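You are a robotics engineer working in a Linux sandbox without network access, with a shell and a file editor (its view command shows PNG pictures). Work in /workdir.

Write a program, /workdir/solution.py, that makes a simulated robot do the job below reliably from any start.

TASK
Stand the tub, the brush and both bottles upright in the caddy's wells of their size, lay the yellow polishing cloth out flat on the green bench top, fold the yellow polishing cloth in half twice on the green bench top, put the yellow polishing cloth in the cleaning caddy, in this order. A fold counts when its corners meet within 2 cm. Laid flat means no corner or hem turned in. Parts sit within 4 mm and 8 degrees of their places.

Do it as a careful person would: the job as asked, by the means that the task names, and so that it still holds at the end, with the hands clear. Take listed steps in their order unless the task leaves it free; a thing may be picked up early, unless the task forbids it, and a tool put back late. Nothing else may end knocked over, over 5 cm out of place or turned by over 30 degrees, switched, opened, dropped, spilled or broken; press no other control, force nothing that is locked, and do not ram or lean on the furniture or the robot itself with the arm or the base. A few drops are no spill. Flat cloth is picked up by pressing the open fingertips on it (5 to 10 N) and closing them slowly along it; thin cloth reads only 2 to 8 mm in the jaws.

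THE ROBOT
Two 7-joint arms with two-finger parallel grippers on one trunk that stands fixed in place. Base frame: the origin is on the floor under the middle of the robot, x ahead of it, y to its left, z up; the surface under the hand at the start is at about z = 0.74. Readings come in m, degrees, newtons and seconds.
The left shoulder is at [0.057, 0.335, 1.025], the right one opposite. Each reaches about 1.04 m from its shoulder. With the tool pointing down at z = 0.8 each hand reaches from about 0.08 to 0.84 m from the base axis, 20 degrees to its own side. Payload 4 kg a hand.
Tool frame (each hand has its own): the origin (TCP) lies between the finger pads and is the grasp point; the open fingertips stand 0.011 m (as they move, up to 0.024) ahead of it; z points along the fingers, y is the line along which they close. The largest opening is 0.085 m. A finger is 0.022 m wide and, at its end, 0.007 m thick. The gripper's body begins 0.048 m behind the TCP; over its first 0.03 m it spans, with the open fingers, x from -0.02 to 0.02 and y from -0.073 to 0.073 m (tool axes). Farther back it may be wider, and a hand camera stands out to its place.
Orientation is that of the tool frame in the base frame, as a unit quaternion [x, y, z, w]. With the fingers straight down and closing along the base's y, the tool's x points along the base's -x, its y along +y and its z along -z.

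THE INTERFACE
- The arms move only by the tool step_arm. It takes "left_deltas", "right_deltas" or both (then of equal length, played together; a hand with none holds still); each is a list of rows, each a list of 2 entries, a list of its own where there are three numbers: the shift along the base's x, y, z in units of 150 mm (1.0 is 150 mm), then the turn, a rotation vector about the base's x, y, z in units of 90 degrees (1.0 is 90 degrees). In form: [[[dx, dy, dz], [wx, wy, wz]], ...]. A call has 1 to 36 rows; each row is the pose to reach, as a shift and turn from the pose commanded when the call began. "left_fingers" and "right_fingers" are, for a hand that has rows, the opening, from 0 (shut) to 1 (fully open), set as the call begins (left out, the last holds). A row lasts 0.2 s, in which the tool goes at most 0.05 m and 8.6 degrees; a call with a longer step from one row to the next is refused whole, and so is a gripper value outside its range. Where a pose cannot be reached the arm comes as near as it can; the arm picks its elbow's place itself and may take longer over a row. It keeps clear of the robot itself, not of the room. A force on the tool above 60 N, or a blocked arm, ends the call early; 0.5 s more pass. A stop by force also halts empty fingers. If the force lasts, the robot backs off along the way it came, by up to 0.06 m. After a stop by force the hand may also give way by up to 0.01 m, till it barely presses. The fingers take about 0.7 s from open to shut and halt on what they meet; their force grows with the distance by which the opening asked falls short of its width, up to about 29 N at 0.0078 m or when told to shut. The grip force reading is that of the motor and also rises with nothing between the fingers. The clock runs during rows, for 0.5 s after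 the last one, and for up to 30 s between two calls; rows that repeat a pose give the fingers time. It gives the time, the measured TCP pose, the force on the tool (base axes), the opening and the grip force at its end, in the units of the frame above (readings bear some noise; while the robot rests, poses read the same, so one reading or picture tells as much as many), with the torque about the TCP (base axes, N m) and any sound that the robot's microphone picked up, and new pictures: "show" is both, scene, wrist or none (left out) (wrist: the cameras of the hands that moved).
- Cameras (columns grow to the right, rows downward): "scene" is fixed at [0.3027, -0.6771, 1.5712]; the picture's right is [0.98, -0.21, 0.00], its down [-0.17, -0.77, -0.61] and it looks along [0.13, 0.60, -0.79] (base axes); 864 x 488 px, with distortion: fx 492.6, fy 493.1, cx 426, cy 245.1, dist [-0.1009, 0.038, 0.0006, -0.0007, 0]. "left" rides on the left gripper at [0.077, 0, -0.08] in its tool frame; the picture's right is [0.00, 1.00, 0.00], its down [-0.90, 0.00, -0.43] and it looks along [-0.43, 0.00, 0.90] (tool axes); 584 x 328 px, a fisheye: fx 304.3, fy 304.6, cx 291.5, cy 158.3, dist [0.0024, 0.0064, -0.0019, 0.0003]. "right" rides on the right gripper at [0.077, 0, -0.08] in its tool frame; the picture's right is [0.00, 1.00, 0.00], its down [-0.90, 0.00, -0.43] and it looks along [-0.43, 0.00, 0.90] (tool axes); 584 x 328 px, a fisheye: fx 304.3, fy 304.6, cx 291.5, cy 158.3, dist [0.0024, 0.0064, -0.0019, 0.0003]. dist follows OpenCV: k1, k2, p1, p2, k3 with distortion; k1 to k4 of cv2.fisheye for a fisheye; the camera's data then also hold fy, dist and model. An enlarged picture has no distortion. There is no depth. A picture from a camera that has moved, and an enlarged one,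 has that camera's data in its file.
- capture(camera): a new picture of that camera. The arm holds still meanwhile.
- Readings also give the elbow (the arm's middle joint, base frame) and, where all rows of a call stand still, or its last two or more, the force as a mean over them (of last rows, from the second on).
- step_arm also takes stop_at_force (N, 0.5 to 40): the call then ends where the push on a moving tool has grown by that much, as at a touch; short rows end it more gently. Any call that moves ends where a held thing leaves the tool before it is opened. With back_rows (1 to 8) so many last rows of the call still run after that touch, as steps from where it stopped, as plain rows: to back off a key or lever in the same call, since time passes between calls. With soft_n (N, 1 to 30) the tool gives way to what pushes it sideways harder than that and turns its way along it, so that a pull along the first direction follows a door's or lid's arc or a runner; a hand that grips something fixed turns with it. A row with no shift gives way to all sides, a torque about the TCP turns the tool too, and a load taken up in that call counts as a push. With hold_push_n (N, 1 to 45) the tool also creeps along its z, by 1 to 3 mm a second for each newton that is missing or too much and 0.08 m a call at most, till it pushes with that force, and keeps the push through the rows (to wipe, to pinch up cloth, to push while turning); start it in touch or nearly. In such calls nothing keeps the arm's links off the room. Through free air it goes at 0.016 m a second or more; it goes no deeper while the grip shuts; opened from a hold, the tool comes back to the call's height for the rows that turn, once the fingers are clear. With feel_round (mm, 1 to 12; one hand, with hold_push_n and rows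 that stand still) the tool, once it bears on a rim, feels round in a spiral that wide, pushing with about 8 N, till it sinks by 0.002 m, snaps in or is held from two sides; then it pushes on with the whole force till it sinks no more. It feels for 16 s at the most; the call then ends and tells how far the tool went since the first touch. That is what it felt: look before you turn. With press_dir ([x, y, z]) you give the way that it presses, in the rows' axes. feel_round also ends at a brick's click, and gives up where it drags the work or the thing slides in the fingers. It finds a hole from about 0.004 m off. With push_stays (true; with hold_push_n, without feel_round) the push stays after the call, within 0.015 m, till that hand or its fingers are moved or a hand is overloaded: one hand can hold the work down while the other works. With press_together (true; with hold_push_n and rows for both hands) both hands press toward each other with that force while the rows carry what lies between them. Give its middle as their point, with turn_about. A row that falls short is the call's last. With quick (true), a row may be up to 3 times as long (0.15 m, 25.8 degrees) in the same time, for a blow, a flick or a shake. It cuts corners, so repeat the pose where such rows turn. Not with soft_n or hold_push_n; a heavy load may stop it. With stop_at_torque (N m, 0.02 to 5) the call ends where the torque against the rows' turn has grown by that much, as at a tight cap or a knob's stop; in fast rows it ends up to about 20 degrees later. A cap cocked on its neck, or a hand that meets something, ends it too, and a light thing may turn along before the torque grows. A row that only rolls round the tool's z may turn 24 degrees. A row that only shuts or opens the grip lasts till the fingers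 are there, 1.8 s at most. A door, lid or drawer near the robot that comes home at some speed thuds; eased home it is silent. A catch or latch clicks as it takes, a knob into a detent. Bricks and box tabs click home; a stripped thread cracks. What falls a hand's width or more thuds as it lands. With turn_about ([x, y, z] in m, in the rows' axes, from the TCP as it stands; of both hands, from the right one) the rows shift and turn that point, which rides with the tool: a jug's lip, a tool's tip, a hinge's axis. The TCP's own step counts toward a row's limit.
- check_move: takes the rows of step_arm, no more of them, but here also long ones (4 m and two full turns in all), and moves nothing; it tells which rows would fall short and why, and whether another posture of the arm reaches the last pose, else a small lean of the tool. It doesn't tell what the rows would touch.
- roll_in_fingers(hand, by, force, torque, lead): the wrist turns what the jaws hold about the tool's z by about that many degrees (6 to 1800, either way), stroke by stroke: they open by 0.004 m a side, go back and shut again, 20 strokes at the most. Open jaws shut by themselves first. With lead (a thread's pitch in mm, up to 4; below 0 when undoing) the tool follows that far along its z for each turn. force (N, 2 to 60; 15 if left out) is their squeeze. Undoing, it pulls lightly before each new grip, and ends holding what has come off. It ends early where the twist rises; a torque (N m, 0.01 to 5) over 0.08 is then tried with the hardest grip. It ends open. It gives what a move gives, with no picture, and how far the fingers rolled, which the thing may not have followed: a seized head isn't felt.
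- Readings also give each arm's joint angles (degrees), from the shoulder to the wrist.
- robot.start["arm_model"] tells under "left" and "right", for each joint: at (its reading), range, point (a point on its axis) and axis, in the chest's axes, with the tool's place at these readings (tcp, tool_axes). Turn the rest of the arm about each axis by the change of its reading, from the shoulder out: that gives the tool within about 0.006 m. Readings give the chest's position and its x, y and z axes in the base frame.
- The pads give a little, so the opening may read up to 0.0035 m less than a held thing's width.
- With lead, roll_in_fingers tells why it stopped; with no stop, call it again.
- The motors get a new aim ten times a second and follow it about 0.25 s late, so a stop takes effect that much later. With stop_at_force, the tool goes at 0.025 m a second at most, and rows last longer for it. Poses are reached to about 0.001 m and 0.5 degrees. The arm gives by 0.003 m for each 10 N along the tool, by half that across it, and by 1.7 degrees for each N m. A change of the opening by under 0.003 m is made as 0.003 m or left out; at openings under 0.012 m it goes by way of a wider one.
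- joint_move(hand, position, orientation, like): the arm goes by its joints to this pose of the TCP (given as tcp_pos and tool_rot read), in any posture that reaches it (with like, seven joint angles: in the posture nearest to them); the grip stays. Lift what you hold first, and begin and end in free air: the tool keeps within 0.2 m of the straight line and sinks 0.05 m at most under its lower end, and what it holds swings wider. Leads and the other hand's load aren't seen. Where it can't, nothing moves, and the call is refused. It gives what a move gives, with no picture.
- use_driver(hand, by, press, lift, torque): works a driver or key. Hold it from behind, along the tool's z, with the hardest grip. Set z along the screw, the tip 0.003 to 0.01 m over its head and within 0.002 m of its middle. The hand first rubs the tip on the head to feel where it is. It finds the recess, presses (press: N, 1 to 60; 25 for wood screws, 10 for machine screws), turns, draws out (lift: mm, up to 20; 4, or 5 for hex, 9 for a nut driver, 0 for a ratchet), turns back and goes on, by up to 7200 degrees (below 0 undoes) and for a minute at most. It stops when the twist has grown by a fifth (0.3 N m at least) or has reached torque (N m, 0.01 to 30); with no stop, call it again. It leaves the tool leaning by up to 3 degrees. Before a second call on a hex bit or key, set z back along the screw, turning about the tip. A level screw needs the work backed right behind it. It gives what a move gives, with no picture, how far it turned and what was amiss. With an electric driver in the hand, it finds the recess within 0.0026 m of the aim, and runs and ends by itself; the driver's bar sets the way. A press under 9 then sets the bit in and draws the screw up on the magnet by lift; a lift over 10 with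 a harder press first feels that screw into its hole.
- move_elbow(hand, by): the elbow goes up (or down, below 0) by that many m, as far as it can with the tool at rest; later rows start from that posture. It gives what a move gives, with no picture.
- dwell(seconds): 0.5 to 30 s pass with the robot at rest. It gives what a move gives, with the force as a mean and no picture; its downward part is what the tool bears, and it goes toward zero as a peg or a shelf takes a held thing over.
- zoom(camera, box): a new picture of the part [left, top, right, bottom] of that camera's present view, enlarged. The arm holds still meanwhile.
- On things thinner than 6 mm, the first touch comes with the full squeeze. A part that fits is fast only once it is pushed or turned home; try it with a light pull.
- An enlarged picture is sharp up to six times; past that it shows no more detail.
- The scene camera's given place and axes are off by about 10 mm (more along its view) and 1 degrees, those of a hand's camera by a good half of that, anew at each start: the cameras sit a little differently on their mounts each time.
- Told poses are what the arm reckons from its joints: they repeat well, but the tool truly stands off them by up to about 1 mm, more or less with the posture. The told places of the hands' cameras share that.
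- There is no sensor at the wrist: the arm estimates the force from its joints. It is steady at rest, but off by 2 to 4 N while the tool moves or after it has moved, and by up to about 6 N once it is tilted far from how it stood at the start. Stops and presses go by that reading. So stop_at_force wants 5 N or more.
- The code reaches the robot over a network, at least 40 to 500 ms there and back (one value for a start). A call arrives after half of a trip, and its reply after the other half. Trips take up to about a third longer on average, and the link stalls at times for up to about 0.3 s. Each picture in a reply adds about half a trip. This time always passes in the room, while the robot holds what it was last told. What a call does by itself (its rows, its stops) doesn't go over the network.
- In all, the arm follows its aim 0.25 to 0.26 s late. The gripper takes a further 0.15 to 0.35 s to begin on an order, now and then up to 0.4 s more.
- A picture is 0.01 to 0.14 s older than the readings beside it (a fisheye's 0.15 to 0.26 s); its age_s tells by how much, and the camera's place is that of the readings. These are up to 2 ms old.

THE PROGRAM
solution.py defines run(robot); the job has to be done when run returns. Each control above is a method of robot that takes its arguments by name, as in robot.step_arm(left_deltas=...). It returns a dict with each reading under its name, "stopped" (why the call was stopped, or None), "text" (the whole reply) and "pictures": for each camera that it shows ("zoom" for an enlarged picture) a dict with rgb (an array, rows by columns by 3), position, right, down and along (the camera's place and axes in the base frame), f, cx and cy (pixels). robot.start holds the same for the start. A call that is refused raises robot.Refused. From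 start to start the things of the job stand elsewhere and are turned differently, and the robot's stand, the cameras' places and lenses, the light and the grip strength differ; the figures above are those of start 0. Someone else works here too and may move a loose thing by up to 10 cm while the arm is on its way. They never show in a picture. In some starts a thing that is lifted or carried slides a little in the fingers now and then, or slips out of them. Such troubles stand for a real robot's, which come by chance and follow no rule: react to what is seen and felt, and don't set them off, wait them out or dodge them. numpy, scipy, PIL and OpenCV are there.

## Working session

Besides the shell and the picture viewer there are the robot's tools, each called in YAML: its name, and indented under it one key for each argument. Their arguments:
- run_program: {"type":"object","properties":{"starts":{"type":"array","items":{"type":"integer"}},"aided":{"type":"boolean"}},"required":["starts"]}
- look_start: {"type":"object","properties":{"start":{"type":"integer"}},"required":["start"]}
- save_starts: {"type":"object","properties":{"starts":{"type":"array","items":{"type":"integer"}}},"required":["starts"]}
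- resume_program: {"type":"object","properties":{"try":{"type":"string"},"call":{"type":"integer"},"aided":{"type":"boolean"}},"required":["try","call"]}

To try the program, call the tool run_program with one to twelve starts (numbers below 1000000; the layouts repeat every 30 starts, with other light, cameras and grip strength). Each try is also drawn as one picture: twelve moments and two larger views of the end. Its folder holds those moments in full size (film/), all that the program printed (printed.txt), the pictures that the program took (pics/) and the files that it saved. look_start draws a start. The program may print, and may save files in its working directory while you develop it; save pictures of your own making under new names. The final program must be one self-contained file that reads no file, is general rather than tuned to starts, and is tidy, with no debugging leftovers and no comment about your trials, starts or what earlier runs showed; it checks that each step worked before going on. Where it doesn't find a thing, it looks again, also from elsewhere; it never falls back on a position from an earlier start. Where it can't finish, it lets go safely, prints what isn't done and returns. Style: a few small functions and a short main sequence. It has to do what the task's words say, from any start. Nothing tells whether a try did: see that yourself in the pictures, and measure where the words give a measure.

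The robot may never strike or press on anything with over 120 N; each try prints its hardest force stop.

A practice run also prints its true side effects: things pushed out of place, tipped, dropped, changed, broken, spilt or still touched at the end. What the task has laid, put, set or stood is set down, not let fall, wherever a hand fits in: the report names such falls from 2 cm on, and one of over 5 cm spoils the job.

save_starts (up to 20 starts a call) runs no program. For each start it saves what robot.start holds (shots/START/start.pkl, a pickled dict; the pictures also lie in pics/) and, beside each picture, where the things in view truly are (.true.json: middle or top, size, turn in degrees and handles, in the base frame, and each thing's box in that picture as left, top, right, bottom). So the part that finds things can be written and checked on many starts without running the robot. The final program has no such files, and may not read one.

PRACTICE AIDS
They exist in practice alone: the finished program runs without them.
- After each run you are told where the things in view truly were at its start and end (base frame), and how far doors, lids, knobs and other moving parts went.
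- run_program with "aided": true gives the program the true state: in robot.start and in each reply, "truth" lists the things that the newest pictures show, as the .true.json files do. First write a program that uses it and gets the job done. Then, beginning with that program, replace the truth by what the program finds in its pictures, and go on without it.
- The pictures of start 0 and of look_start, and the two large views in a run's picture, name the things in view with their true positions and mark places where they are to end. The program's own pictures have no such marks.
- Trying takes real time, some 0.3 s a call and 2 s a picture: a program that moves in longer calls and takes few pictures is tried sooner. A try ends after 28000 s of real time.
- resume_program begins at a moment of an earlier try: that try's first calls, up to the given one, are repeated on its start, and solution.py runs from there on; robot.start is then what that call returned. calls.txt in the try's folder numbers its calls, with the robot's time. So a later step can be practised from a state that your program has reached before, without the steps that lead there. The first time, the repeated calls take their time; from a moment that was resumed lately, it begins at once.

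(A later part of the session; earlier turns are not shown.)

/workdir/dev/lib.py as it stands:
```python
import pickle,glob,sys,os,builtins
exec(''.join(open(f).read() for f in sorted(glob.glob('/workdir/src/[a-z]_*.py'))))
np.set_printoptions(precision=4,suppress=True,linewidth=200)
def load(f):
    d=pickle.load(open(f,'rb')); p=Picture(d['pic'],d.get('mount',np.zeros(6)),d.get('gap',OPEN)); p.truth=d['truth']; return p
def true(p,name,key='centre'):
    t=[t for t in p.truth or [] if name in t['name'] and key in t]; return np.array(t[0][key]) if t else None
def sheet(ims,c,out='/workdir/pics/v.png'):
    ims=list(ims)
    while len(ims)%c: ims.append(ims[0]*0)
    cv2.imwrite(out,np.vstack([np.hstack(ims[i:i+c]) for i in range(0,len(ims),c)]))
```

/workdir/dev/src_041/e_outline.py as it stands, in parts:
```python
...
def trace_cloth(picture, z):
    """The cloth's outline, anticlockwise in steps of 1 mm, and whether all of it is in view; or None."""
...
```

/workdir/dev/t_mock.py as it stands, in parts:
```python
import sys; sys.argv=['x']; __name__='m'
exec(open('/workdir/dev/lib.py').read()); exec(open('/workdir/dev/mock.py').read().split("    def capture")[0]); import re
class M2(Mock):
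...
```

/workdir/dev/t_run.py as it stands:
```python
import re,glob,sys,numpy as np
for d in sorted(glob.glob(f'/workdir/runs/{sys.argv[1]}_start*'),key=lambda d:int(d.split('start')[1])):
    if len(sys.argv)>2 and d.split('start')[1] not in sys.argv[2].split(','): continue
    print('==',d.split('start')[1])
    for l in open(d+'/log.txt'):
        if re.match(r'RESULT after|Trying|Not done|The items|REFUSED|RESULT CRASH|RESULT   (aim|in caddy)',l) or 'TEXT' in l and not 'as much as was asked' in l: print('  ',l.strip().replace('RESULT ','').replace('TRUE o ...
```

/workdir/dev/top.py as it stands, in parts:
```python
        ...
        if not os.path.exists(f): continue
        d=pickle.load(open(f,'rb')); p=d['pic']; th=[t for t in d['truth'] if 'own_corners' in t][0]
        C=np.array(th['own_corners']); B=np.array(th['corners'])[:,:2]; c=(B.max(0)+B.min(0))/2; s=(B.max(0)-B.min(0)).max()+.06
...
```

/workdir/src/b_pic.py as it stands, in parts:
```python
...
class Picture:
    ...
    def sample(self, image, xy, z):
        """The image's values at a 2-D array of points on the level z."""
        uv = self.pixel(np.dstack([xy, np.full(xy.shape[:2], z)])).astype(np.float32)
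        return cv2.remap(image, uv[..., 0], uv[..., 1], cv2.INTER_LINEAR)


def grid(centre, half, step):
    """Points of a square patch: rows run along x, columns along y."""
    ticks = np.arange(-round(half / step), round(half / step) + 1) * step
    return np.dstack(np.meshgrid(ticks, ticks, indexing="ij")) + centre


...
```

```bash
cd /workdir; for s in 120 134 145 136; do echo == $s; awk '/RESULT after 0/{f=1} /RESULT after 1/{if(f)exit} f' runs/042_start$s/log.txt | cut -c1-280 | grep -v "survey\|swing\|search"; done; grep -B2 -A12 "left the tool" runs/042_start134/log.txt | cut -c1-250 | head -70
```

```text
== 120
RESULT after 0 30 [173 222 214  45] [25 26 22 19] TRUE open 0.25 top 0.803 edges [125, 94, 188, 138] diag [157, 213] z [0, 0, 0, 0]
#104 373s t=224.4 ['pinch', 'shake_out'] s | l [ 0.4159 -0.3365  0.7682] F[-1.0,-1.2,3.5] g40.0/0 q[52,75,-36,34,33,66,14] | r [ 0.4976 -0.4326  0.7666] F[-0.1,2.1,-0.2] g40.5/0 q[-26,44,-19,105,22,36,-47]
#105 382s t=225.9 ['pinch', 'shake_out'] s | l [ 0.4166 -0.3358  0.7666] F[-1.8,-0.9,6.8] g40.5/0 q[52,75,-36,35,33,66,14] | r [ 0.4983 -0.4328  0.7638] F[-2.9,2.0,8.7] g40.5/1 q[-26,44,-19,105,22,35,-47]
#106 423s t=231.5 ['pinch', 'shake_out'] s | l [ 0.4175 -0.3363  0.7679] F[1.6,-1.7,6.8] g3.7/10 q[51,74,-36,35,33,65,14] | r [ 0.4988 -0.4332  0.7657] F[0.1,-0.4,6.8] g3.7/5 q[-26,44,-18,105,22,35,-47]
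#107 429s t=232.4 ['pinch', 'shake_out'] s | l [ 0.416  -0.3356  0.7753] F[-0.3,-1.8,1.4] g3.2/9 q[51,74,-36,35,33,66,14] | r [ 0.4975 -0.4326  0.7732] F[-1.1,-0.1,-0.9] g3.2/3 q[-26,43,-19,105,22,36,-47]
RESULT   pinched [0.0032, 0.0032]
#108 448s t=235.1 ['carry', 'shake_out'] s | l [ 0.4466 -0.2085  1.1238] F[1.1,-1.1,-0.8] g3.2/10 q[44,45,-38,33,30,92,21] | r [ 0.5302 -0.306   1.1239] F[-0.8,0.6,-0.1] g3.2/3 q[-13,24,-27,64,11,94,-52]
#109 456s t=236.6 ['shake_out', 'stow_cloth'] s | l [ 0.4232 -0.1816  1.1235] F[2.2,-2.5,-0.5] g3.2/9 q[44,44,-38,33,28,98,20] | r [ 0.5552 -0.3348  1.1242] F[-2.1,4.1,-1.1] g3.2/3 q[-15,28,-28,58,13,96,-49]
#110 489s t=242.5 ['shake_out', 'stow_cloth'] s | l [ 0.4851 -0.1557  1.1237] F[-1.9,-1.2,-0.5] g3.2/9 q[35,46,-52,34,40,96,117] | r [ 0.4911 -0.3604  1.124 ] F[-0.9,2.4,0.1] g3.2/3 q[-28,20,-37,72,12,92,-6]
#111 497s t=244.0 ['shake_out', 'stow_cloth'] s | l [ 0.4836 -0.1501  1.1226] F[-0.2,-3.8,0.3] g3.2/9 q[35,46,-52,33,40,98,118] | r [ 0.4906 -0.3685  1.1247] F[-0.3,4.7,-0.8] g3.7/4 q[-29,20,-36,72,11,92,-5]
   TEXT ["stopped in row 4 (left hand): the force on the tool changed by as much as was asked; the commanded pose now lies on the row's line, as far along as the tool got"]
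#112 525s t=249.3 ['carry', 'drag'] s | l [ 0.6285 -0.1701  0.7865] F[-1.3,-3.9,0.9] g3.2/9 q[32,75,-45,33,46,71,125] | r [ 0.6351 -0.3861  0.7856] F[-0.9,5.0,-1.7] g3.2/4 q[-18,54,-25,75,24,56,-11]
#113 530s t=250.4 ['skim', 'lay_out'] s | l [ 0.6238 -0.1735  0.7724] F[-0.2,-3.9,4.4] g3.2/10 q[37,75,-39,35,51,70,118] | r [ 0.6309 -0.3861  0.7702] F[-0.2,4.9,0.7] g3.2/4 q[-18,55,-24,77,25,53,-12]
#114 538s t=252.9 ['lay_out', 'shake_out'] s | l [ 0.6235 -0.1742  0.7735] F[0.2,-0.7,0.7] g40.0/0 q[37,75,-39,34,51,70,119] | r [ 0.6307 -0.3883  0.7691] F[-0.9,0.6,-0.2] g40.5/0 q[-18,55,-24,77,25,53,-12]
#115 543s t=254.6 ['skim', 'shake_out'] s | l [ 0.6657 -0.172   0.7668] F[-1.3,-2.2,6.5] g40.5/1 q[38,76,-34,35,55,64,116] | r [ 0.6754 -0.388   0.7698] F[-1.7,-0.1,-0.4] g40.5/0 q[-16,60,-24,65,24,59,-9]
== 134
RESULT after 0 42 [172 225 218  44] [26 28 23 20] TRUE open 0.25 top 0.803 edges [125, 94, 188, 138] diag [157, 213] z [0, 0, 0, 0]
#142 494s t=299.7 ['pinch', 'shake_out'] s | l [ 0.3175 -0.3392  0.7668] F[-0.1,-0.9,0.4] g39.6/0 q[60,74,-36,36,35,73,0] | r [ 0.3981 -0.4322  0.7668] F[1.1,-2.4,1.2] g39.6/0 q[-19,35,-2,124,3,21,-27]
#143 503s t=301.2 ['pinch', 'shake_out'] s | l [ 0.3175 -0.3399  0.7654] F[-1.0,1.3,7.5] g40.0/1 q[60,74,-35,35,35,73,0] | r [ 0.3982 -0.4321  0.7643] F[0.3,-2.5,6.3] g39.6/0 q[-19,35,-2,124,3,21,-27]
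#144 532s t=306.9 ['pinch', 'shake_out'] s | l [ 0.3199 -0.3407  0.7669] F[2.0,2.7,6.7] g2.9/7 q[60,74,-35,35,35,73,0] | r [ 0.3989 -0.4322  0.766 ] F[0.6,-1.4,7.0] g3.2/5 q[-18,35,-2,124,4,21,-28]
#145 534s t=307.7 ['pinch', 'shake_out'] s | l [ 0.3171 -0.3391  0.7717] F[0.8,-0.3,-0.6] g2.9/6 q[60,74,-35,35,35,73,0] | r [ 0.3982 -0.4324  0.7745] F[-0.9,-1.9,-1.3] g2.9/4 q[-18,34,-2,124,3,23,-27]
RESULT   pinched [0.0029, 0.0029]
#146 545s t=310.6 ['carry', 'shake_out'] s | l [ 0.4455 -0.2236  1.123 ] F[1.0,-1.4,-1.4] g2.9/6 q[44,45,-40,34,31,89,16] | r [ 0.5302 -0.3214  1.1241] F[0.2,-1.9,-1.8] g2.9/5 q[-3,22,-6,64,2,94,-44]
#147 550s t=312.0 ['shake_out', 'stow_cloth'] s | l [ 0.4217 -0.1959  1.1235] F[0.0,0.4,-0.9] g2.9/6 q[45,44,-39,33,30,96,15] | r [ 0.5562 -0.3493  1.1242] F[-1.3,0.0,0.5] g2.9/5 q[-5,26,-5,59,2,95,-41]
#148 568s t=317.9 ['shake_out', 'stow_cloth'] s | l [ 0.4855 -0.1707  1.1227] F[0.2,1.3,-1.1] g2.3/5 q[36,46,-53,35,41,94,116] | r [ 0.4894 -0.3757  1.1242] F[1.1,-0.4,1.2] g2.9/5 q[-15,17,-12,73,4,91,3]
#149 573s t=319.5 ['shake_out', 'stow_cloth'] s | l [ 0.4852 -0.1634  1.1238] F[-0.3,-1.5,-0.5] g2.9/7 q[35,46,-53,34,41,95,116] | r [ 0.4909 -0.3807  1.1239] F[0.1,2.4,1.0] g3.2/5 q[-16,17,-12,72,3,91,4]
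   TEXT ["stopped in row 4 (left hand): the force on the tool changed by as much as was asked; the commanded pose now lies on the row's line, as far along as the tool got"]
#150 591s t=324.7 ['carry', 'drag'] s | l [ 0.6261 -0.1863  0.785 ] F[-0.3,-1.9,1.2] g2.9/7 q[33,76,-46,32,47,69,123] | r [ 0.6331 -0.4013  0.7858] F[-0.5,0.0,-1.0] g2.9/5 q[-11,52,-7,75,7,54,2]
#151 597s t=326.2 ['skim', 'lay_out'] s | l [ 0.6221 -0.1891  0.7702] F[1.6,-3.4,3.0] g2.9/6 q[39,76,-38,35,54,68,116] | r [ 0.6297 -0.402   0.7699] F[0.5,1.4,0.7] g3.2/5 q[-11,53,-7,78,7,50,2]
#152 606s t=328.7 ['lay_out', 'shake_out'] s | l [ 0.6221 -0.1898  0.7707] F[1.5,0.6,0.6] g40.4/0 q[39,76,-38,34,54,68,116] | r [ 0.6292 -0.4024  0.7698] F[0.7,-1.5,0.6] g40.0/0 q[-11,53,-7,78,7,50,2]
#153 610s t=330.4 ['skim', 'shake_out'] s | l [ 0.6626 -0.189   0.7677] F[-1.9,0.8,4.6] g40.8/1 q[40,77,-33,34,58,64,113] | r [ 0.6745 -0.4023  0.769 ] F[-1.0,-2.6,1.4] g40.0/0 q[-10,58,-6,65,7,57,3]
== 145
RESULT after 0 30 [162 227 226  50] [21 35 23 19] TRUE open 0.25 top 0.803 edges [125, 94, 188, 138] diag [157, 213] z [0, 0, 0, 0]
#104 372s t=216.5 ['pinch', 'shake_out'] s | l [ 0.3684 -0.3385  0.7676] F[-1.6,1.5,1.0] g40.3/0 q[56,74,-35,34,34,70,7] | r [ 0.4486 -0.4334  0.7662] F[-1.3,1.9,-1.7] g40.0/0 q[-17,38,-2,115,3,28,-29]
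#105 386s t=217.9 ['pinch', 'shake_out'] s | l [ 0.3703 -0.3387  0.7649] F[-0.7,2.4,7.2] g41.1/2 q[56,75,-35,34,34,70,7] | r [ 0.4492 -0.4337  0.7639] F[-2.0,3.4,7.4] g40.3/0 q[-17,39,-2,115,3,27,-29]
#106 435s t=223.4 ['pinch', 'shake_out'] s | l [ 0.3709 -0.3396  0.7664] F[0.5,1.0,7.1] g3.0/4 q[56,75,-35,33,34,70,8] | r [ 0.4499 -0.4338  0.7658] F[-1.3,1.1,6.3] g3.3/4 q[-16,38,-2,115,3,27,-29]
#107 440s t=224.2 ['pinch', 'shake_out'] s | l [ 0.3687 -0.3378  0.7722] F[-0.2,1.0,-0.7] g3.0/4 q[56,74,-35,35,33,70,7] | r [ 0.4491 -0.4336  0.7747] F[-0.6,2.1,0.6] g3.3/3 q[-17,37,-2,114,2,29,-29]
RESULT   pinched [0.003, 0.0033]
#108 459s t=227.0 ['carry', 'shake_out'] s | l [ 0.446  -0.2179  1.1217] F[-0.4,-0.1,-2.0] g3.0/4 q[44,44,-39,35,30,89,18] | r [ 0.5294 -0.3162  1.1243] F[-0.3,2.2,0.5] g3.3/3 q[-1,22,-5,65,2,93,-45]
#109 466s t=228.4 ['shake_out', 'stow_cloth'] s | l [ 0.4228 -0.1905  1.1246] F[0.5,-0.9,-0.7] g3.0/4 q[44,44,-38,34,29,96,17] | r [ 0.5551 -0.3459  1.1236] F[-1.3,1.5,-1.8] g3.3/3 q[-4,26,-4,58,1,96,-41]
#110 507s t=235.5 ['shake_out', 'stow_cloth'] s | l [ 0.4858 -0.1659  1.1233] F[-1.1,-0.2,-1.0] g3.3/5 q[36,46,-52,34,41,95,116] | r [ 0.4908 -0.3703  1.1241] F[-1.4,2.7,-0.1] g3.3/4 q[-13,17,-11,73,3,91,3]
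#111 514s t=236.8 ['shake_out', 'stow_cloth'] s | l [ 0.4844 -0.1613  1.1235] F[-2.3,-3.4,-0.1] g3.7/6 q[36,47,-52,33,40,97,118] | r [ 0.4904 -0.3733  1.1245] F[-0.2,5.8,-0.7] g3.3/10 q[-14,17,-11,72,3,91,4]
   TEXT ["stopped in row 4 (right hand): the force on the tool changed by as much as was asked; the commanded pose now lies on the row's line, as far along as the tool got"]
#112 542s t=242.2 ['carry', 'drag'] s | l [ 0.6284 -0.1833  0.7861] F[-1.4,-3.5,-1.0] g3.7/5 q[33,76,-44,32,45,70,124] | r [ 0.6343 -0.392   0.7852] F[-1.9,4.1,0.3] g2.2/27 q[-9,52,-5,76,5,52,3]
#113 549s t=243.2 ['skim', 'lay_out'] s | l [ 0.6235 -0.1874  0.7752] F[-2.3,-2.8,7.1] g3.7/7 q[39,75,-37,34,52,68,116] | r [ 0.6307 -0.3926  0.7698] F[-1.3,5.1,-0.4] g2.2/27 q[-10,53,-7,78,7,50,2]
#114 565s t=246.7 ['lay_out', 'shake_out'] s | l [ 0.6227 -0.1897  0.7771] F[-2.5,1.3,-0.3] g40.3/0 q[40,76,-37,32,51,70,118] | r [ 0.6297 -0.3961  0.7699] F[-1.2,0.2,-1.1] g40.3/0 q[-10,53,-6,78,7,50,2]
#115 574s t=248.2 ['skim', 'shake_out'] s | l [ 0.6645 -0.1863  0.7654] F[-4.2,1.9,7.9] g40.7/1 q[40,76,-31,37,57,61,112] | r [ 0.6747 -0.395   0.7694] F[-2.2,0.4,0.9] g40.3/0 q[-9,58,-6,65,6,57,2]
== 136
RESULT after 0 30 [173 218 212  51] [25 23 19 20] TRUE open 0.25 top 0.803 edges [125, 94, 188, 138] diag [157, 213] z [0, 0, 0, 0]
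#104 405s t=237.9 ['pinch', 'shake_out'] s | l [ 0.3128 -0.2401  0.7672] F[-0.2,-0.2,1.2] g40.0/0 q[55,62,-26,63,26,61,-90] | r [ 0.3978 -0.3357  0.7665] F[-0.3,1.2,0.4] g40.7/0 q[-1,34,0,127,-1,19,-40]
#105 415s t=239.6 ['pinch', 'shake_out'] s | l [ 0.3132 -0.24    0.7642] F[-1.5,1.5,7.6] g40.5/1 q[55,62,-26,63,26,61,-90] | r [ 0.398  -0.3356  0.7644] F[-1.5,0.0,7.0] g40.7/0 q[-1,34,0,127,-1,18,-40]
#106 446s t=245.4 ['pinch', 'shake_out'] s | l [ 0.3132 -0.2406  0.7662] F[-0.8,1.9,6.6] g2.4/44 q[55,62,-25,63,26,61,-90] | r [ 0.3984 -0.3354  0.766 ] F[1.3,-1.2,6.5] g2.4/20 q[-1,34,1,127,-1,18,-41]
#107 452s t=246.4 ['pinch', 'shake_out'] s | l [ 0.3127 -0.2398  0.7735] F[0.4,0.6,-0.4] g2.4/43 q[55,61,-26,63,25,62,-90] | r [ 0.3978 -0.3357  0.7759] F[0.2,-0.3,0.9] g2.4/20 q[-1,32,1,127,-1,20,-40]
RESULT   pinched [0.0024, 0.0024]
#108 471s t=249.5 ['carry', 'shake_out'] s | l [ 0.4469 -0.1108  1.1251] F[-0.2,0.9,-0.4] g2.4/44 q[40,41,-28,35,19,104,-65] | r [ 0.5326 -0.2084  1.1242] F[-0.2,2.0,1.0] g2.4/20 q[14,24,-1,61,1,95,-57]
#109 480s t=251.2 ['shake_out', 'stow_cloth'] s | l [ 0.4233 -0.0852  1.1236] F[0.7,0.0,-0.8] g2.4/44 q[38,38,-31,42,19,103,-67] | r [ 0.5561 -0.2351  1.1237] F[0.5,1.8,0.6] g2.4/20 q[10,27,0,56,0,96,-53]
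#110 506s t=256.2 ['shake_out', 'stow_cloth'] s | l [ 0.4895 -0.059   1.1232] F[0.0,0.8,0.6] g2.4/44 q[29,44,-47,34,33,107,35] | r [ 0.4897 -0.2598  1.1243] F[1.6,0.4,1.6] g2.4/20 q[3,17,-8,72,2,92,-11]
#111 514s t=258.0 ['shake_out', 'stow_cloth'] s | l [ 0.4905 -0.0406  1.1246] F[-1.2,0.0,-0.3] g2.4/44 q[28,44,-46,34,32,109,36] | r [ 0.4904 -0.2803  1.124 ] F[0.2,0.8,1.2] g2.4/20 q[1,17,-8,72,2,91,-9]
#112 535s t=263.7 ['carry', 'drag'] s | l [ 0.633  -0.0596  0.7856] F[-1.5,0.3,-0.4] g2.4/44 q[24,72,-38,37,38,78,43] | r [ 0.6326 -0.2996  0.7856] F[0.4,-0.6,1.3] g2.4/20 q[0,51,-5,78,6,51,-7]
#113 539s t=264.9 ['skim', 'lay_out'] s | l [ 0.6294 -0.0598  0.7694] F[-1.3,0.3,0.0] g2.4/44 q[24,73,-38,39,38,76,42] | r [ 0.6284 -0.2991  0.7697] F[1.4,0.7,0.2] g2.4/20 q[0,52,-5,79,5,50,-7]
#114 544s t=266.8 ['lay_out', 'shake_out'] s | l [ 0.6293 -0.06    0.7698] F[-1.2,0.4,0.0] g40.5/0 q[24,73,-38,39,38,76,42] | r [ 0.6284 -0.2996  0.7695] F[0.9,1.3,0.8] g40.5/0 q[0,52,-5,78,5,50,-7]
#115 549s t=268.6 ['skim', 'shake_out'] s | l [ 0.6743 -0.0561  0.769 ] F[-1.2,1.3,-0.4] g40.5/0 q[19,76,-44,33,36,74,50] | r [ 0.674  -0.2988  0.7695] F[1.7,0.2,1.6] g40.5/0 q[0,57,-5,67,5,56,-6]
#89 313s t=187.7 ['grasp_item', 'stow_item'] s | l [0.2506 0.0301 0.7988] F[0.3,-0.8,-0.3] g32.0/28 q[24,41,-48,121,49,40,-61]
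#90 315s t=189.1 ['grasp_item', 'stow_item'] s | l [0.2504 0.0313 0.8879] F[1.7,-1.2,-1.4] g24.1/0 q[14,32,-61,116,36,53,-50]
   TEXT ['stopped in row 4 (left hand): the held thing left the tool; the commanded pose is now the measured one']
#91 317s t=190.3 ['release_item', 'stow_item'] s | l [0.2504 0.0312 0.8881] F[1.9,-0.9,-1.9] g44.9/0 q[14,32,-61,116,36,53,-50]
#92 318s t=191.2 ['rise', 'release_item'] s | l [0.2502 0.0312 0.9142] F[0.7,0.1,-0.5] g44.9/0 q[12,30,-64,114,33,56,-47]
Trying again: stopped in row 4 (left hand): the held thing left the tool; the commanded pose is now the measured one
#93 322s t=194.3 ['search', 'locate_caddy'] s | l [0.3944 0.0761 1.1603] F[-0.9,1.5,0.0] g44.9/0 q[-4,12,-63,82,25,84,-58]
#94 pic 28 left ['search', 'locate_caddy'] [[0.462, -0.36, 0.741], [0.472, -0.266, 0.741], [0.305, -0.354, 0.741], [0.391, -0.463, 0.741]] 0.803 0.25
#95 331s t=199.9 ['stow_items'] s | l [0.4442 0.0536 0.9696] F[0.4,-0.1,-0.2] g84.8/0 q[-1,27,-41,96,6,55,-129]
#96 pic 29 left ['stow_items'] [[0.462, -0.36, 0.741], [0.472, -0.266, 0.741], [0.305, -0.354, 0.741], [0.391, -0.463, 0.741]] 0.803 0.25
RESULT   in well tub 0.91
RESULT   in well dropper bottle 0.32
RESULT   in well brush 0.55
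RESULT   in well spray bottle 0.00
#97 340s t=204.9 ['search', 'locate_item'] s | l [0.3768 0.0752 1.0507] F[-1.0,-0.6,-2.3] g84.8/0 q[-4,32,-66,82,22,88,-61]
#98 pic 30 left ['search', 'locate_item'] [[0.462, -0.36, 0.741], [0.472, -0.266, 0.741], [0.305, -0.354, 0.741], [0.391, -0.463, 0.741]] 0.803 0.25
#99 347s t=207.9 ['locate_item', 'stow_item'] s | l [0.2883 0.0659 0.9134] F[0.5,-0.7,-0.6] g84.8/0 q[12,23,-49,114,21,52,-116]
#100 pic 31 left ['locate_item', 'stow_item'] [[0.462, -0.36, 0.741], [0.472, -0.266, 0.741], [0.305, -0.354, 0.741], [0.391, -0.463, 0.741]] 0.803 0.25
--
#106 367s t=220.6 ['grasp_item', 'stow_item'] s | l [0.2551 0.0333 0.799 ] F[-0.9,-2.2,-1.1] g32.0/27 q[18,46,-57,121,57,46,-67]
#107 370s t=222.0 ['grasp_item', 'stow_item'] s | l [0.2543 0.0337 0.8923] F[0.6,-1.0,-2.2] g23.1/0 q[9,37,-71,116,43,58,-56]
   TEXT ['stopped in row 5 (left hand): the held thing left the tool; the commanded pose is now the measured one']
#108 371s t=223.5 ['release_item', 'stow_item'] s | l [0.2543 0.0336 0.8923] F[0.3,-1.3,-1.1] g43.9/0 q[9,38,-71,115,42,58,-56]
#109 372s t=224.4 ['rise', 'release_item'] s | l [0.2542 0.0339 0.9143] F[1.0,-0.4,-1.7] g44.5/0 q[7,36,-73,114,40,61,-53]
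Trying again: stopped in row 5 (left hand): the held thing left the tool; the commanded pose is now the measured one
#110 377s t=227.5 ['search', 'locate_caddy'] s | l [0.3943 0.0765 1.16  ] F[1.2,-0.5,-0.2] g43.9/0 q[-9,15,-74,82,30,86,-63]
#111 pic 33 left ['search', 'locate_caddy'] [[0.462, -0.36, 0.741], [0.472, -0.266, 0.741], [0.305, -0.354, 0.741], [0.391, -0.463, 0.741]] 0.803 0.25
#112 386s t=233.1 ['stow_items'] s | l [0.4444 0.0534 0.97  ] F[0.8,-1.1,-0.2] g85.2/0 q[-6,29,-49,96,12,55,-134]
#113 pic 34 left ['stow_items'] [[0.462, -0.36, 0.741], [0.472, -0.266, 0.741], [0.305, -0.354, 0.741], [0.391, -0.463, 0.741]] 0.803 0.25
RESULT   in well tub 0.90
RESULT   in well dropper bottle 0.48
RESULT   in well brush 0.50
RESULT   in well spray bottle 0.00
#114 395s t=238.1 ['search', 'locate_item'] s | l [0.3766 0.0756 1.0502] F[1.0,-0.5,-1.6] g85.2/0 q[-6,36,-74,82,27,90,-66]
#115 pic 35 left ['search', 'locate_item'] [[0.462, -0.36, 0.741], [0.472, -0.266, 0.741], [0.305, -0.354, 0.741], [0.391, -0.463, 0.741]] 0.803 0.25
#116 401s t=241.1 ['locate_item', 'stow_item'] s | l [ 0.2875 -0.0066  0.9145] F[0.0,-0.9,-1.5] g85.2/0 q[11,45,-75,104,46,70,-56]
#117 pic 36 left ['locate_item', 'stow_item'] [[0.462, -0.36, 0.741], [0.472, -0.266, 0.741], [0.305, -0.354, 0.741], [0.391, -0.463, 0.741]] 0.803 0.25
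```

```bash
cd /workdir; cat dev/top.py; cat > dev/aft.py <<'E'
# aft.py run start:idx,... [half] -> rectified views (x up) at 'RESULT after' looks
exec(open('/workdir/dev/lib.py').read()); import re
ims=[]; half=float(sys.argv[3]) if len(sys.argv)>3 else .2; W=int(sys.argv[4]) if len(sys.argv)>4 else 400
for spec in sys.argv[2].split(','):
    s,idx=spec.split(':'); d=f'/workdir/runs/{sys.argv[1]}_start{s}'; A=re.findall(r'RESULT after (\d) (\d+)',open(d+'/log.txt').read())
    for i in (range(len(A)) if idx=='*' else map(int,idx.split('+'))):
        p=load(glob.glob(f'{d}/{int(A[i][1]):03d}_*.pkl')[0]); o=trace_cloth(p,.743)[0]; c=(o.min(0)+o.max(0))/2; st=2*half/W
        g=grid(c,half,st)[::-1,::-1][:W,:W]; im=np.uint8(np.clip(p.sample(p.rgb,g,.743),0,255))[:,:,::-1].copy(); px=lambda xy:(int((c[1]+half-xy[1])/st),int((c[0]+half-xy[0])/st))
        C=true(p,'cloth','own_corners')
        if C is not None:
            for k,q in enumerate(C): cv2.circle(im,px(q),2,(0,0,255),-1); cv2.putText(im,str(k),px(q),0,.5,(255,0,0),1)
        cv2.putText(im,f'{s}:{i} after {A[i][0]}',(4,14),0,.5,(0,0,255),1); ims.append(im)
sheet(ims,int(sys.argv[5]) if len(sys.argv)>5 else 4)
E
python3 dev/aft.py 042 120:0+1+2+3,134:1+2,145:1+2,136:1,121:1,149:1,139:1
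```

```text
import sys,cv2,numpy as np,pickle,os
# usage: top.py out cols size files...  (top view of the bench round the cloth, true corners marked)
def project(p,P):
    q=(np.asarray(P,float)-p['position'])@np.array([p['right'],p['down'],p['along']]).T
    a=q[...,:2]/q[...,2:]; r=np.linalg.norm(a,axis=-1,keepdims=True)+1e-12; k=p.get('dist')
    if k is not None and len(k)==4:
        t=np.arctan(r); a=a/r*t*(1+k[0]*t**2+k[1]*t**4+k[2]*t**6+k[3]*t**8)
    elif k is not None: a=a*(1+k[0]*r**2+k[1]*r**4)
    return a*[p['f'],p.get('fy',p['f'])]+[p['cx'],p['cy']]
if __name__=='__main__':
    out,cols,w=sys.argv[1],int(sys.argv[2]),int(sys.argv[3]); ims=[]
    for f in sys.argv[4:]:
        if not os.path.exists(f): continue
        d=pickle.load(open(f,'rb')); p=d['pic']; th=[t for t in d['truth'] if 'own_corners' in t][0]
        C=np.array(th['own_corners']); B=np.array(th['corners'])[:,:2]; c=(B.max(0)+B.min(0))/2; s=(B.max(0)-B.min(0)).max()+.06
        g=(np.arange(w)-w/2)/w*s; X,Y=np.meshgrid(c[0]-g,c[1]-g,indexing='ij')
        uv=project(p,np.dstack([X,Y,X*0+.743])).astype(np.float32)
        im=cv2.remap(p['rgb'][:,:,::-1],uv[...,0],uv[...,1],cv2.INTER_CUBIC)
        l=cv2.cvtColor(im,cv2.COLOR_BGR2GRAY).astype(np.float32); im=np.clip(im+1.5*(cv2.GaussianBlur(l,(0,0),1.5)-cv2.GaussianBlur(l,(0,0),10))[...,None],0,255).astype(np.uint8)
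        for k,q in enumerate(C):
            u=tuple(int(v) for v in ((c-q[:2])/s*w+w/2)[::-1]); cv2.circle(im,u,2,(255,0,0),-1); cv2.putText(im,str(k),(u[0]+3,u[1]+(12 if k%2 else -3)),0,.4,(255,0,0),1)
        cv2.putText(im,f.split('start')[-1][:-4],(4,14),0,.5,(0,0,255),1); ims.append(im)
    while len(ims)%cols: ims.append(ims[0]*0)
    cv2.imwrite(out,np.vstack([np.hstack(ims[i:i+cols]) for i in range(0,len(ims),cols)]))
```

View /workdir/pics/v.png

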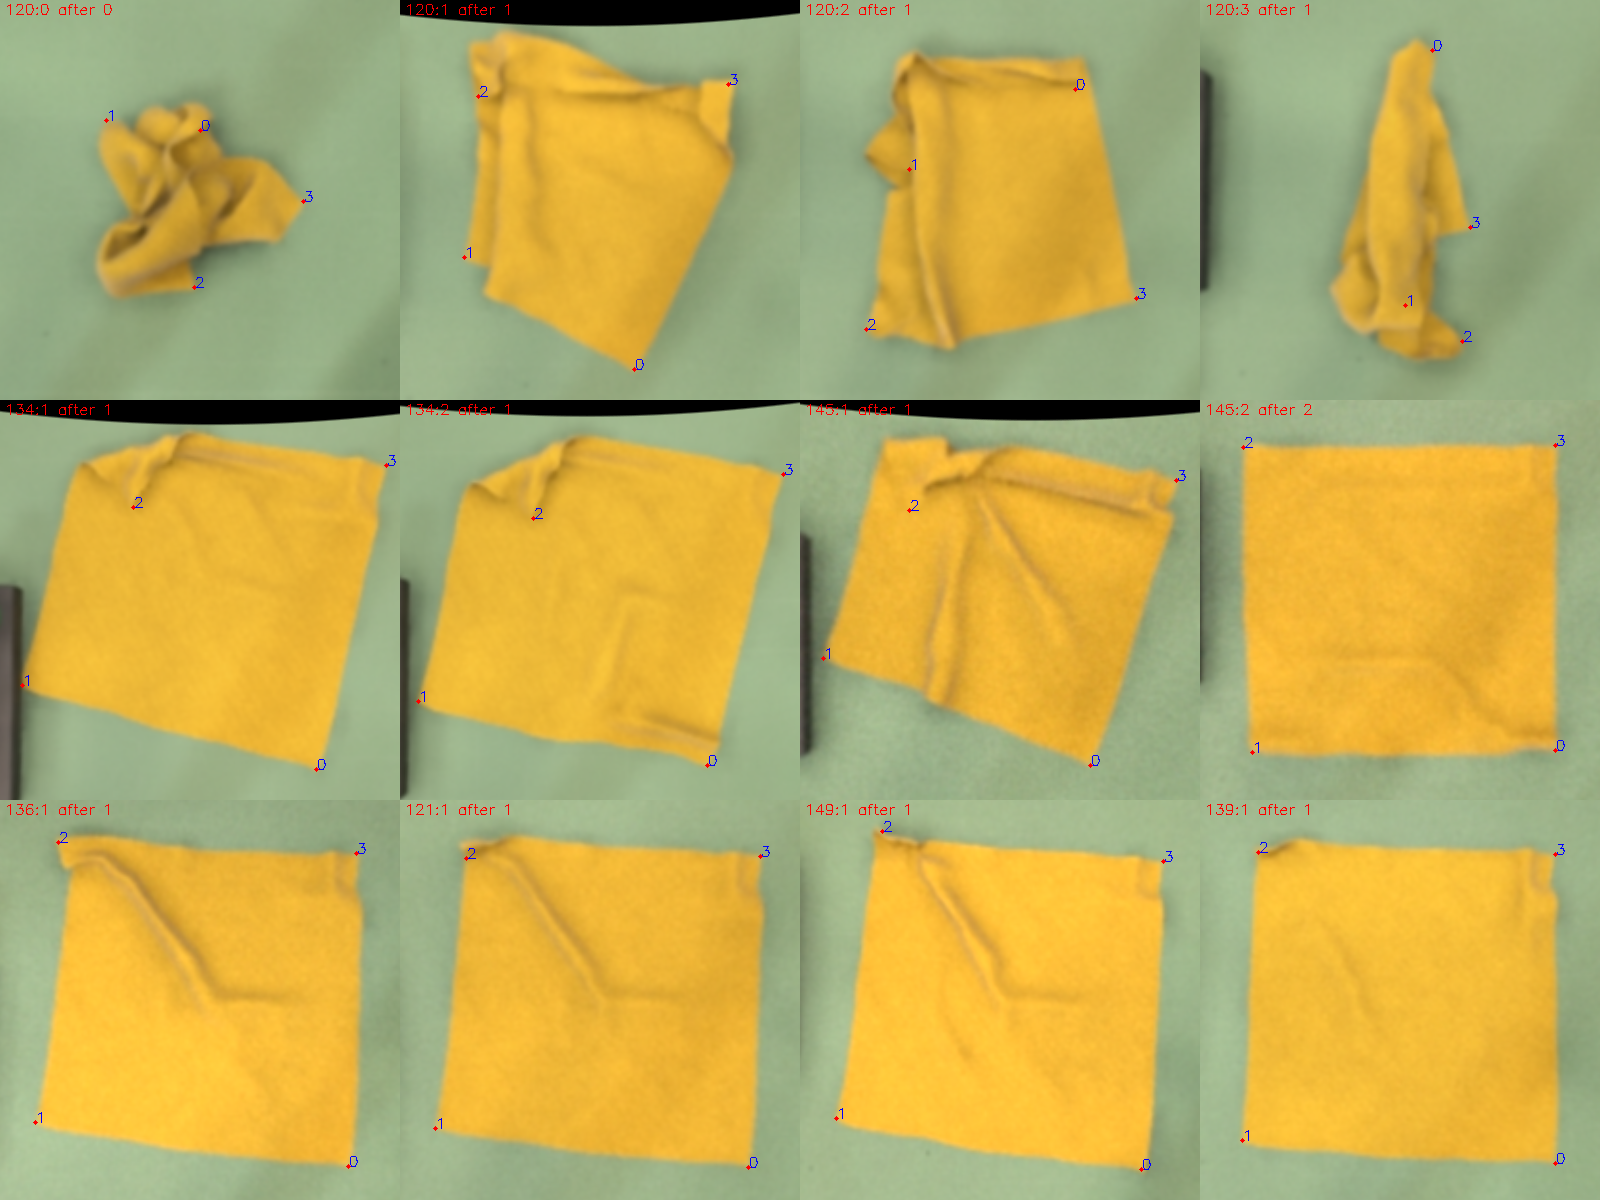

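```bash
cd /workdir; python3 dev/aft.py 042 130:4+5,149:4+5,136:3+4+5,121:5,122:5,123:5,139:5,140:5 .125; for s in 121 122 123 130 134 136 138 139 140 145 149; do echo "$s $(awk '/RESULT after 3/{f=1} f' runs/042_start$s/log.txt | grep 'RESULT   pinched\|aim' | cut -c9- | tr '\n' ' ')"; done; grep -B1 "arm was blocked" runs/042_start120/log.txt | cut -c1-260
```

```text
121  pinched [0.0067, 0.0029]  aim [[-10, -3], [16, 48]]  pinched [0.0125, 0.006] 
122  pinched [0.0057, 0.0099]  aim [[-5, -3], [22, 50]]  pinched [0.0088, 0.0075] 
123  pinched [0.0115, 0.0032]  aim [[-9, -5], [19, 42]]  pinched [0.0057, 0.0067] 
130  pinched [0.0047, 0.0096]  aim [[-5, -3], [22, 51]]  pinched [0.0117, 0.0081] 
134  pinched [0.0044, 0.0036]  aim [[-9, -6]]  pinched [0.0075, 0.006] 
136  pinched [0.0044, 0.0077]  aim [[-7, 5], [18, 55]]  pinched [0.0099, 0.0108] 
138  pinched [0.0077, 0.0096]  aim [[0, 3]]  pinched [0.0081, 0.0115] 
139  pinched [0.0052, 0.0048]  aim [[-8, 6], [17, 56]]  pinched [0.0126, 0.0067] 
140  pinched [0.0059, 0.0037]  aim [[-6, -2], [20, 49]]  pinched [0.0084, 0.0105] 
145  pinched [0.0048, 0.0041]  aim [[-4, 0], [24, 52]]  pinched [0.0104, 0.0104] 
149  pinched [0.0075, 0.0036]  aim [[-4, 1]]  pinched [0.0096, 0.012] 
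#128 645s t=294.9 ['shake_out', 'stow_cloth'] s | l [ 0.4864 -0.1441  1.1235] F[1.6,-9.3,0.1] g2.1/28 q[37,44,-38,34,28,95,33] | r [ 0.4889 -0.3306  1.1273] F[0.7,9.6,0.0] g2.1/28 q[-26,19,-30,72,1,91,-2]
   TEXT ['stopped in row 6 (right hand): the arm was blocked; the commanded pose is now the measured one']
--
#145 790s t=346.4 ['shake_out', 'stow_cloth'] s | l [ 0.4806 -0.1681  1.124 ] F[0.2,-9.5,-0.2] g1.6/28 q[37,45,-43,34,30,93,41] | r [ 0.4889 -0.3275  1.1255] F[-0.8,7.0,-0.6] g2.1/27 q[-16,17,-18,73,0,91,1]
   TEXT ['stopped in row 36 (right hand): the arm was blocked; the commanded pose is now the measured one']
Trying again: stopped in row 36 (right hand): the arm was blocked; the commanded pose is now the measured one
```

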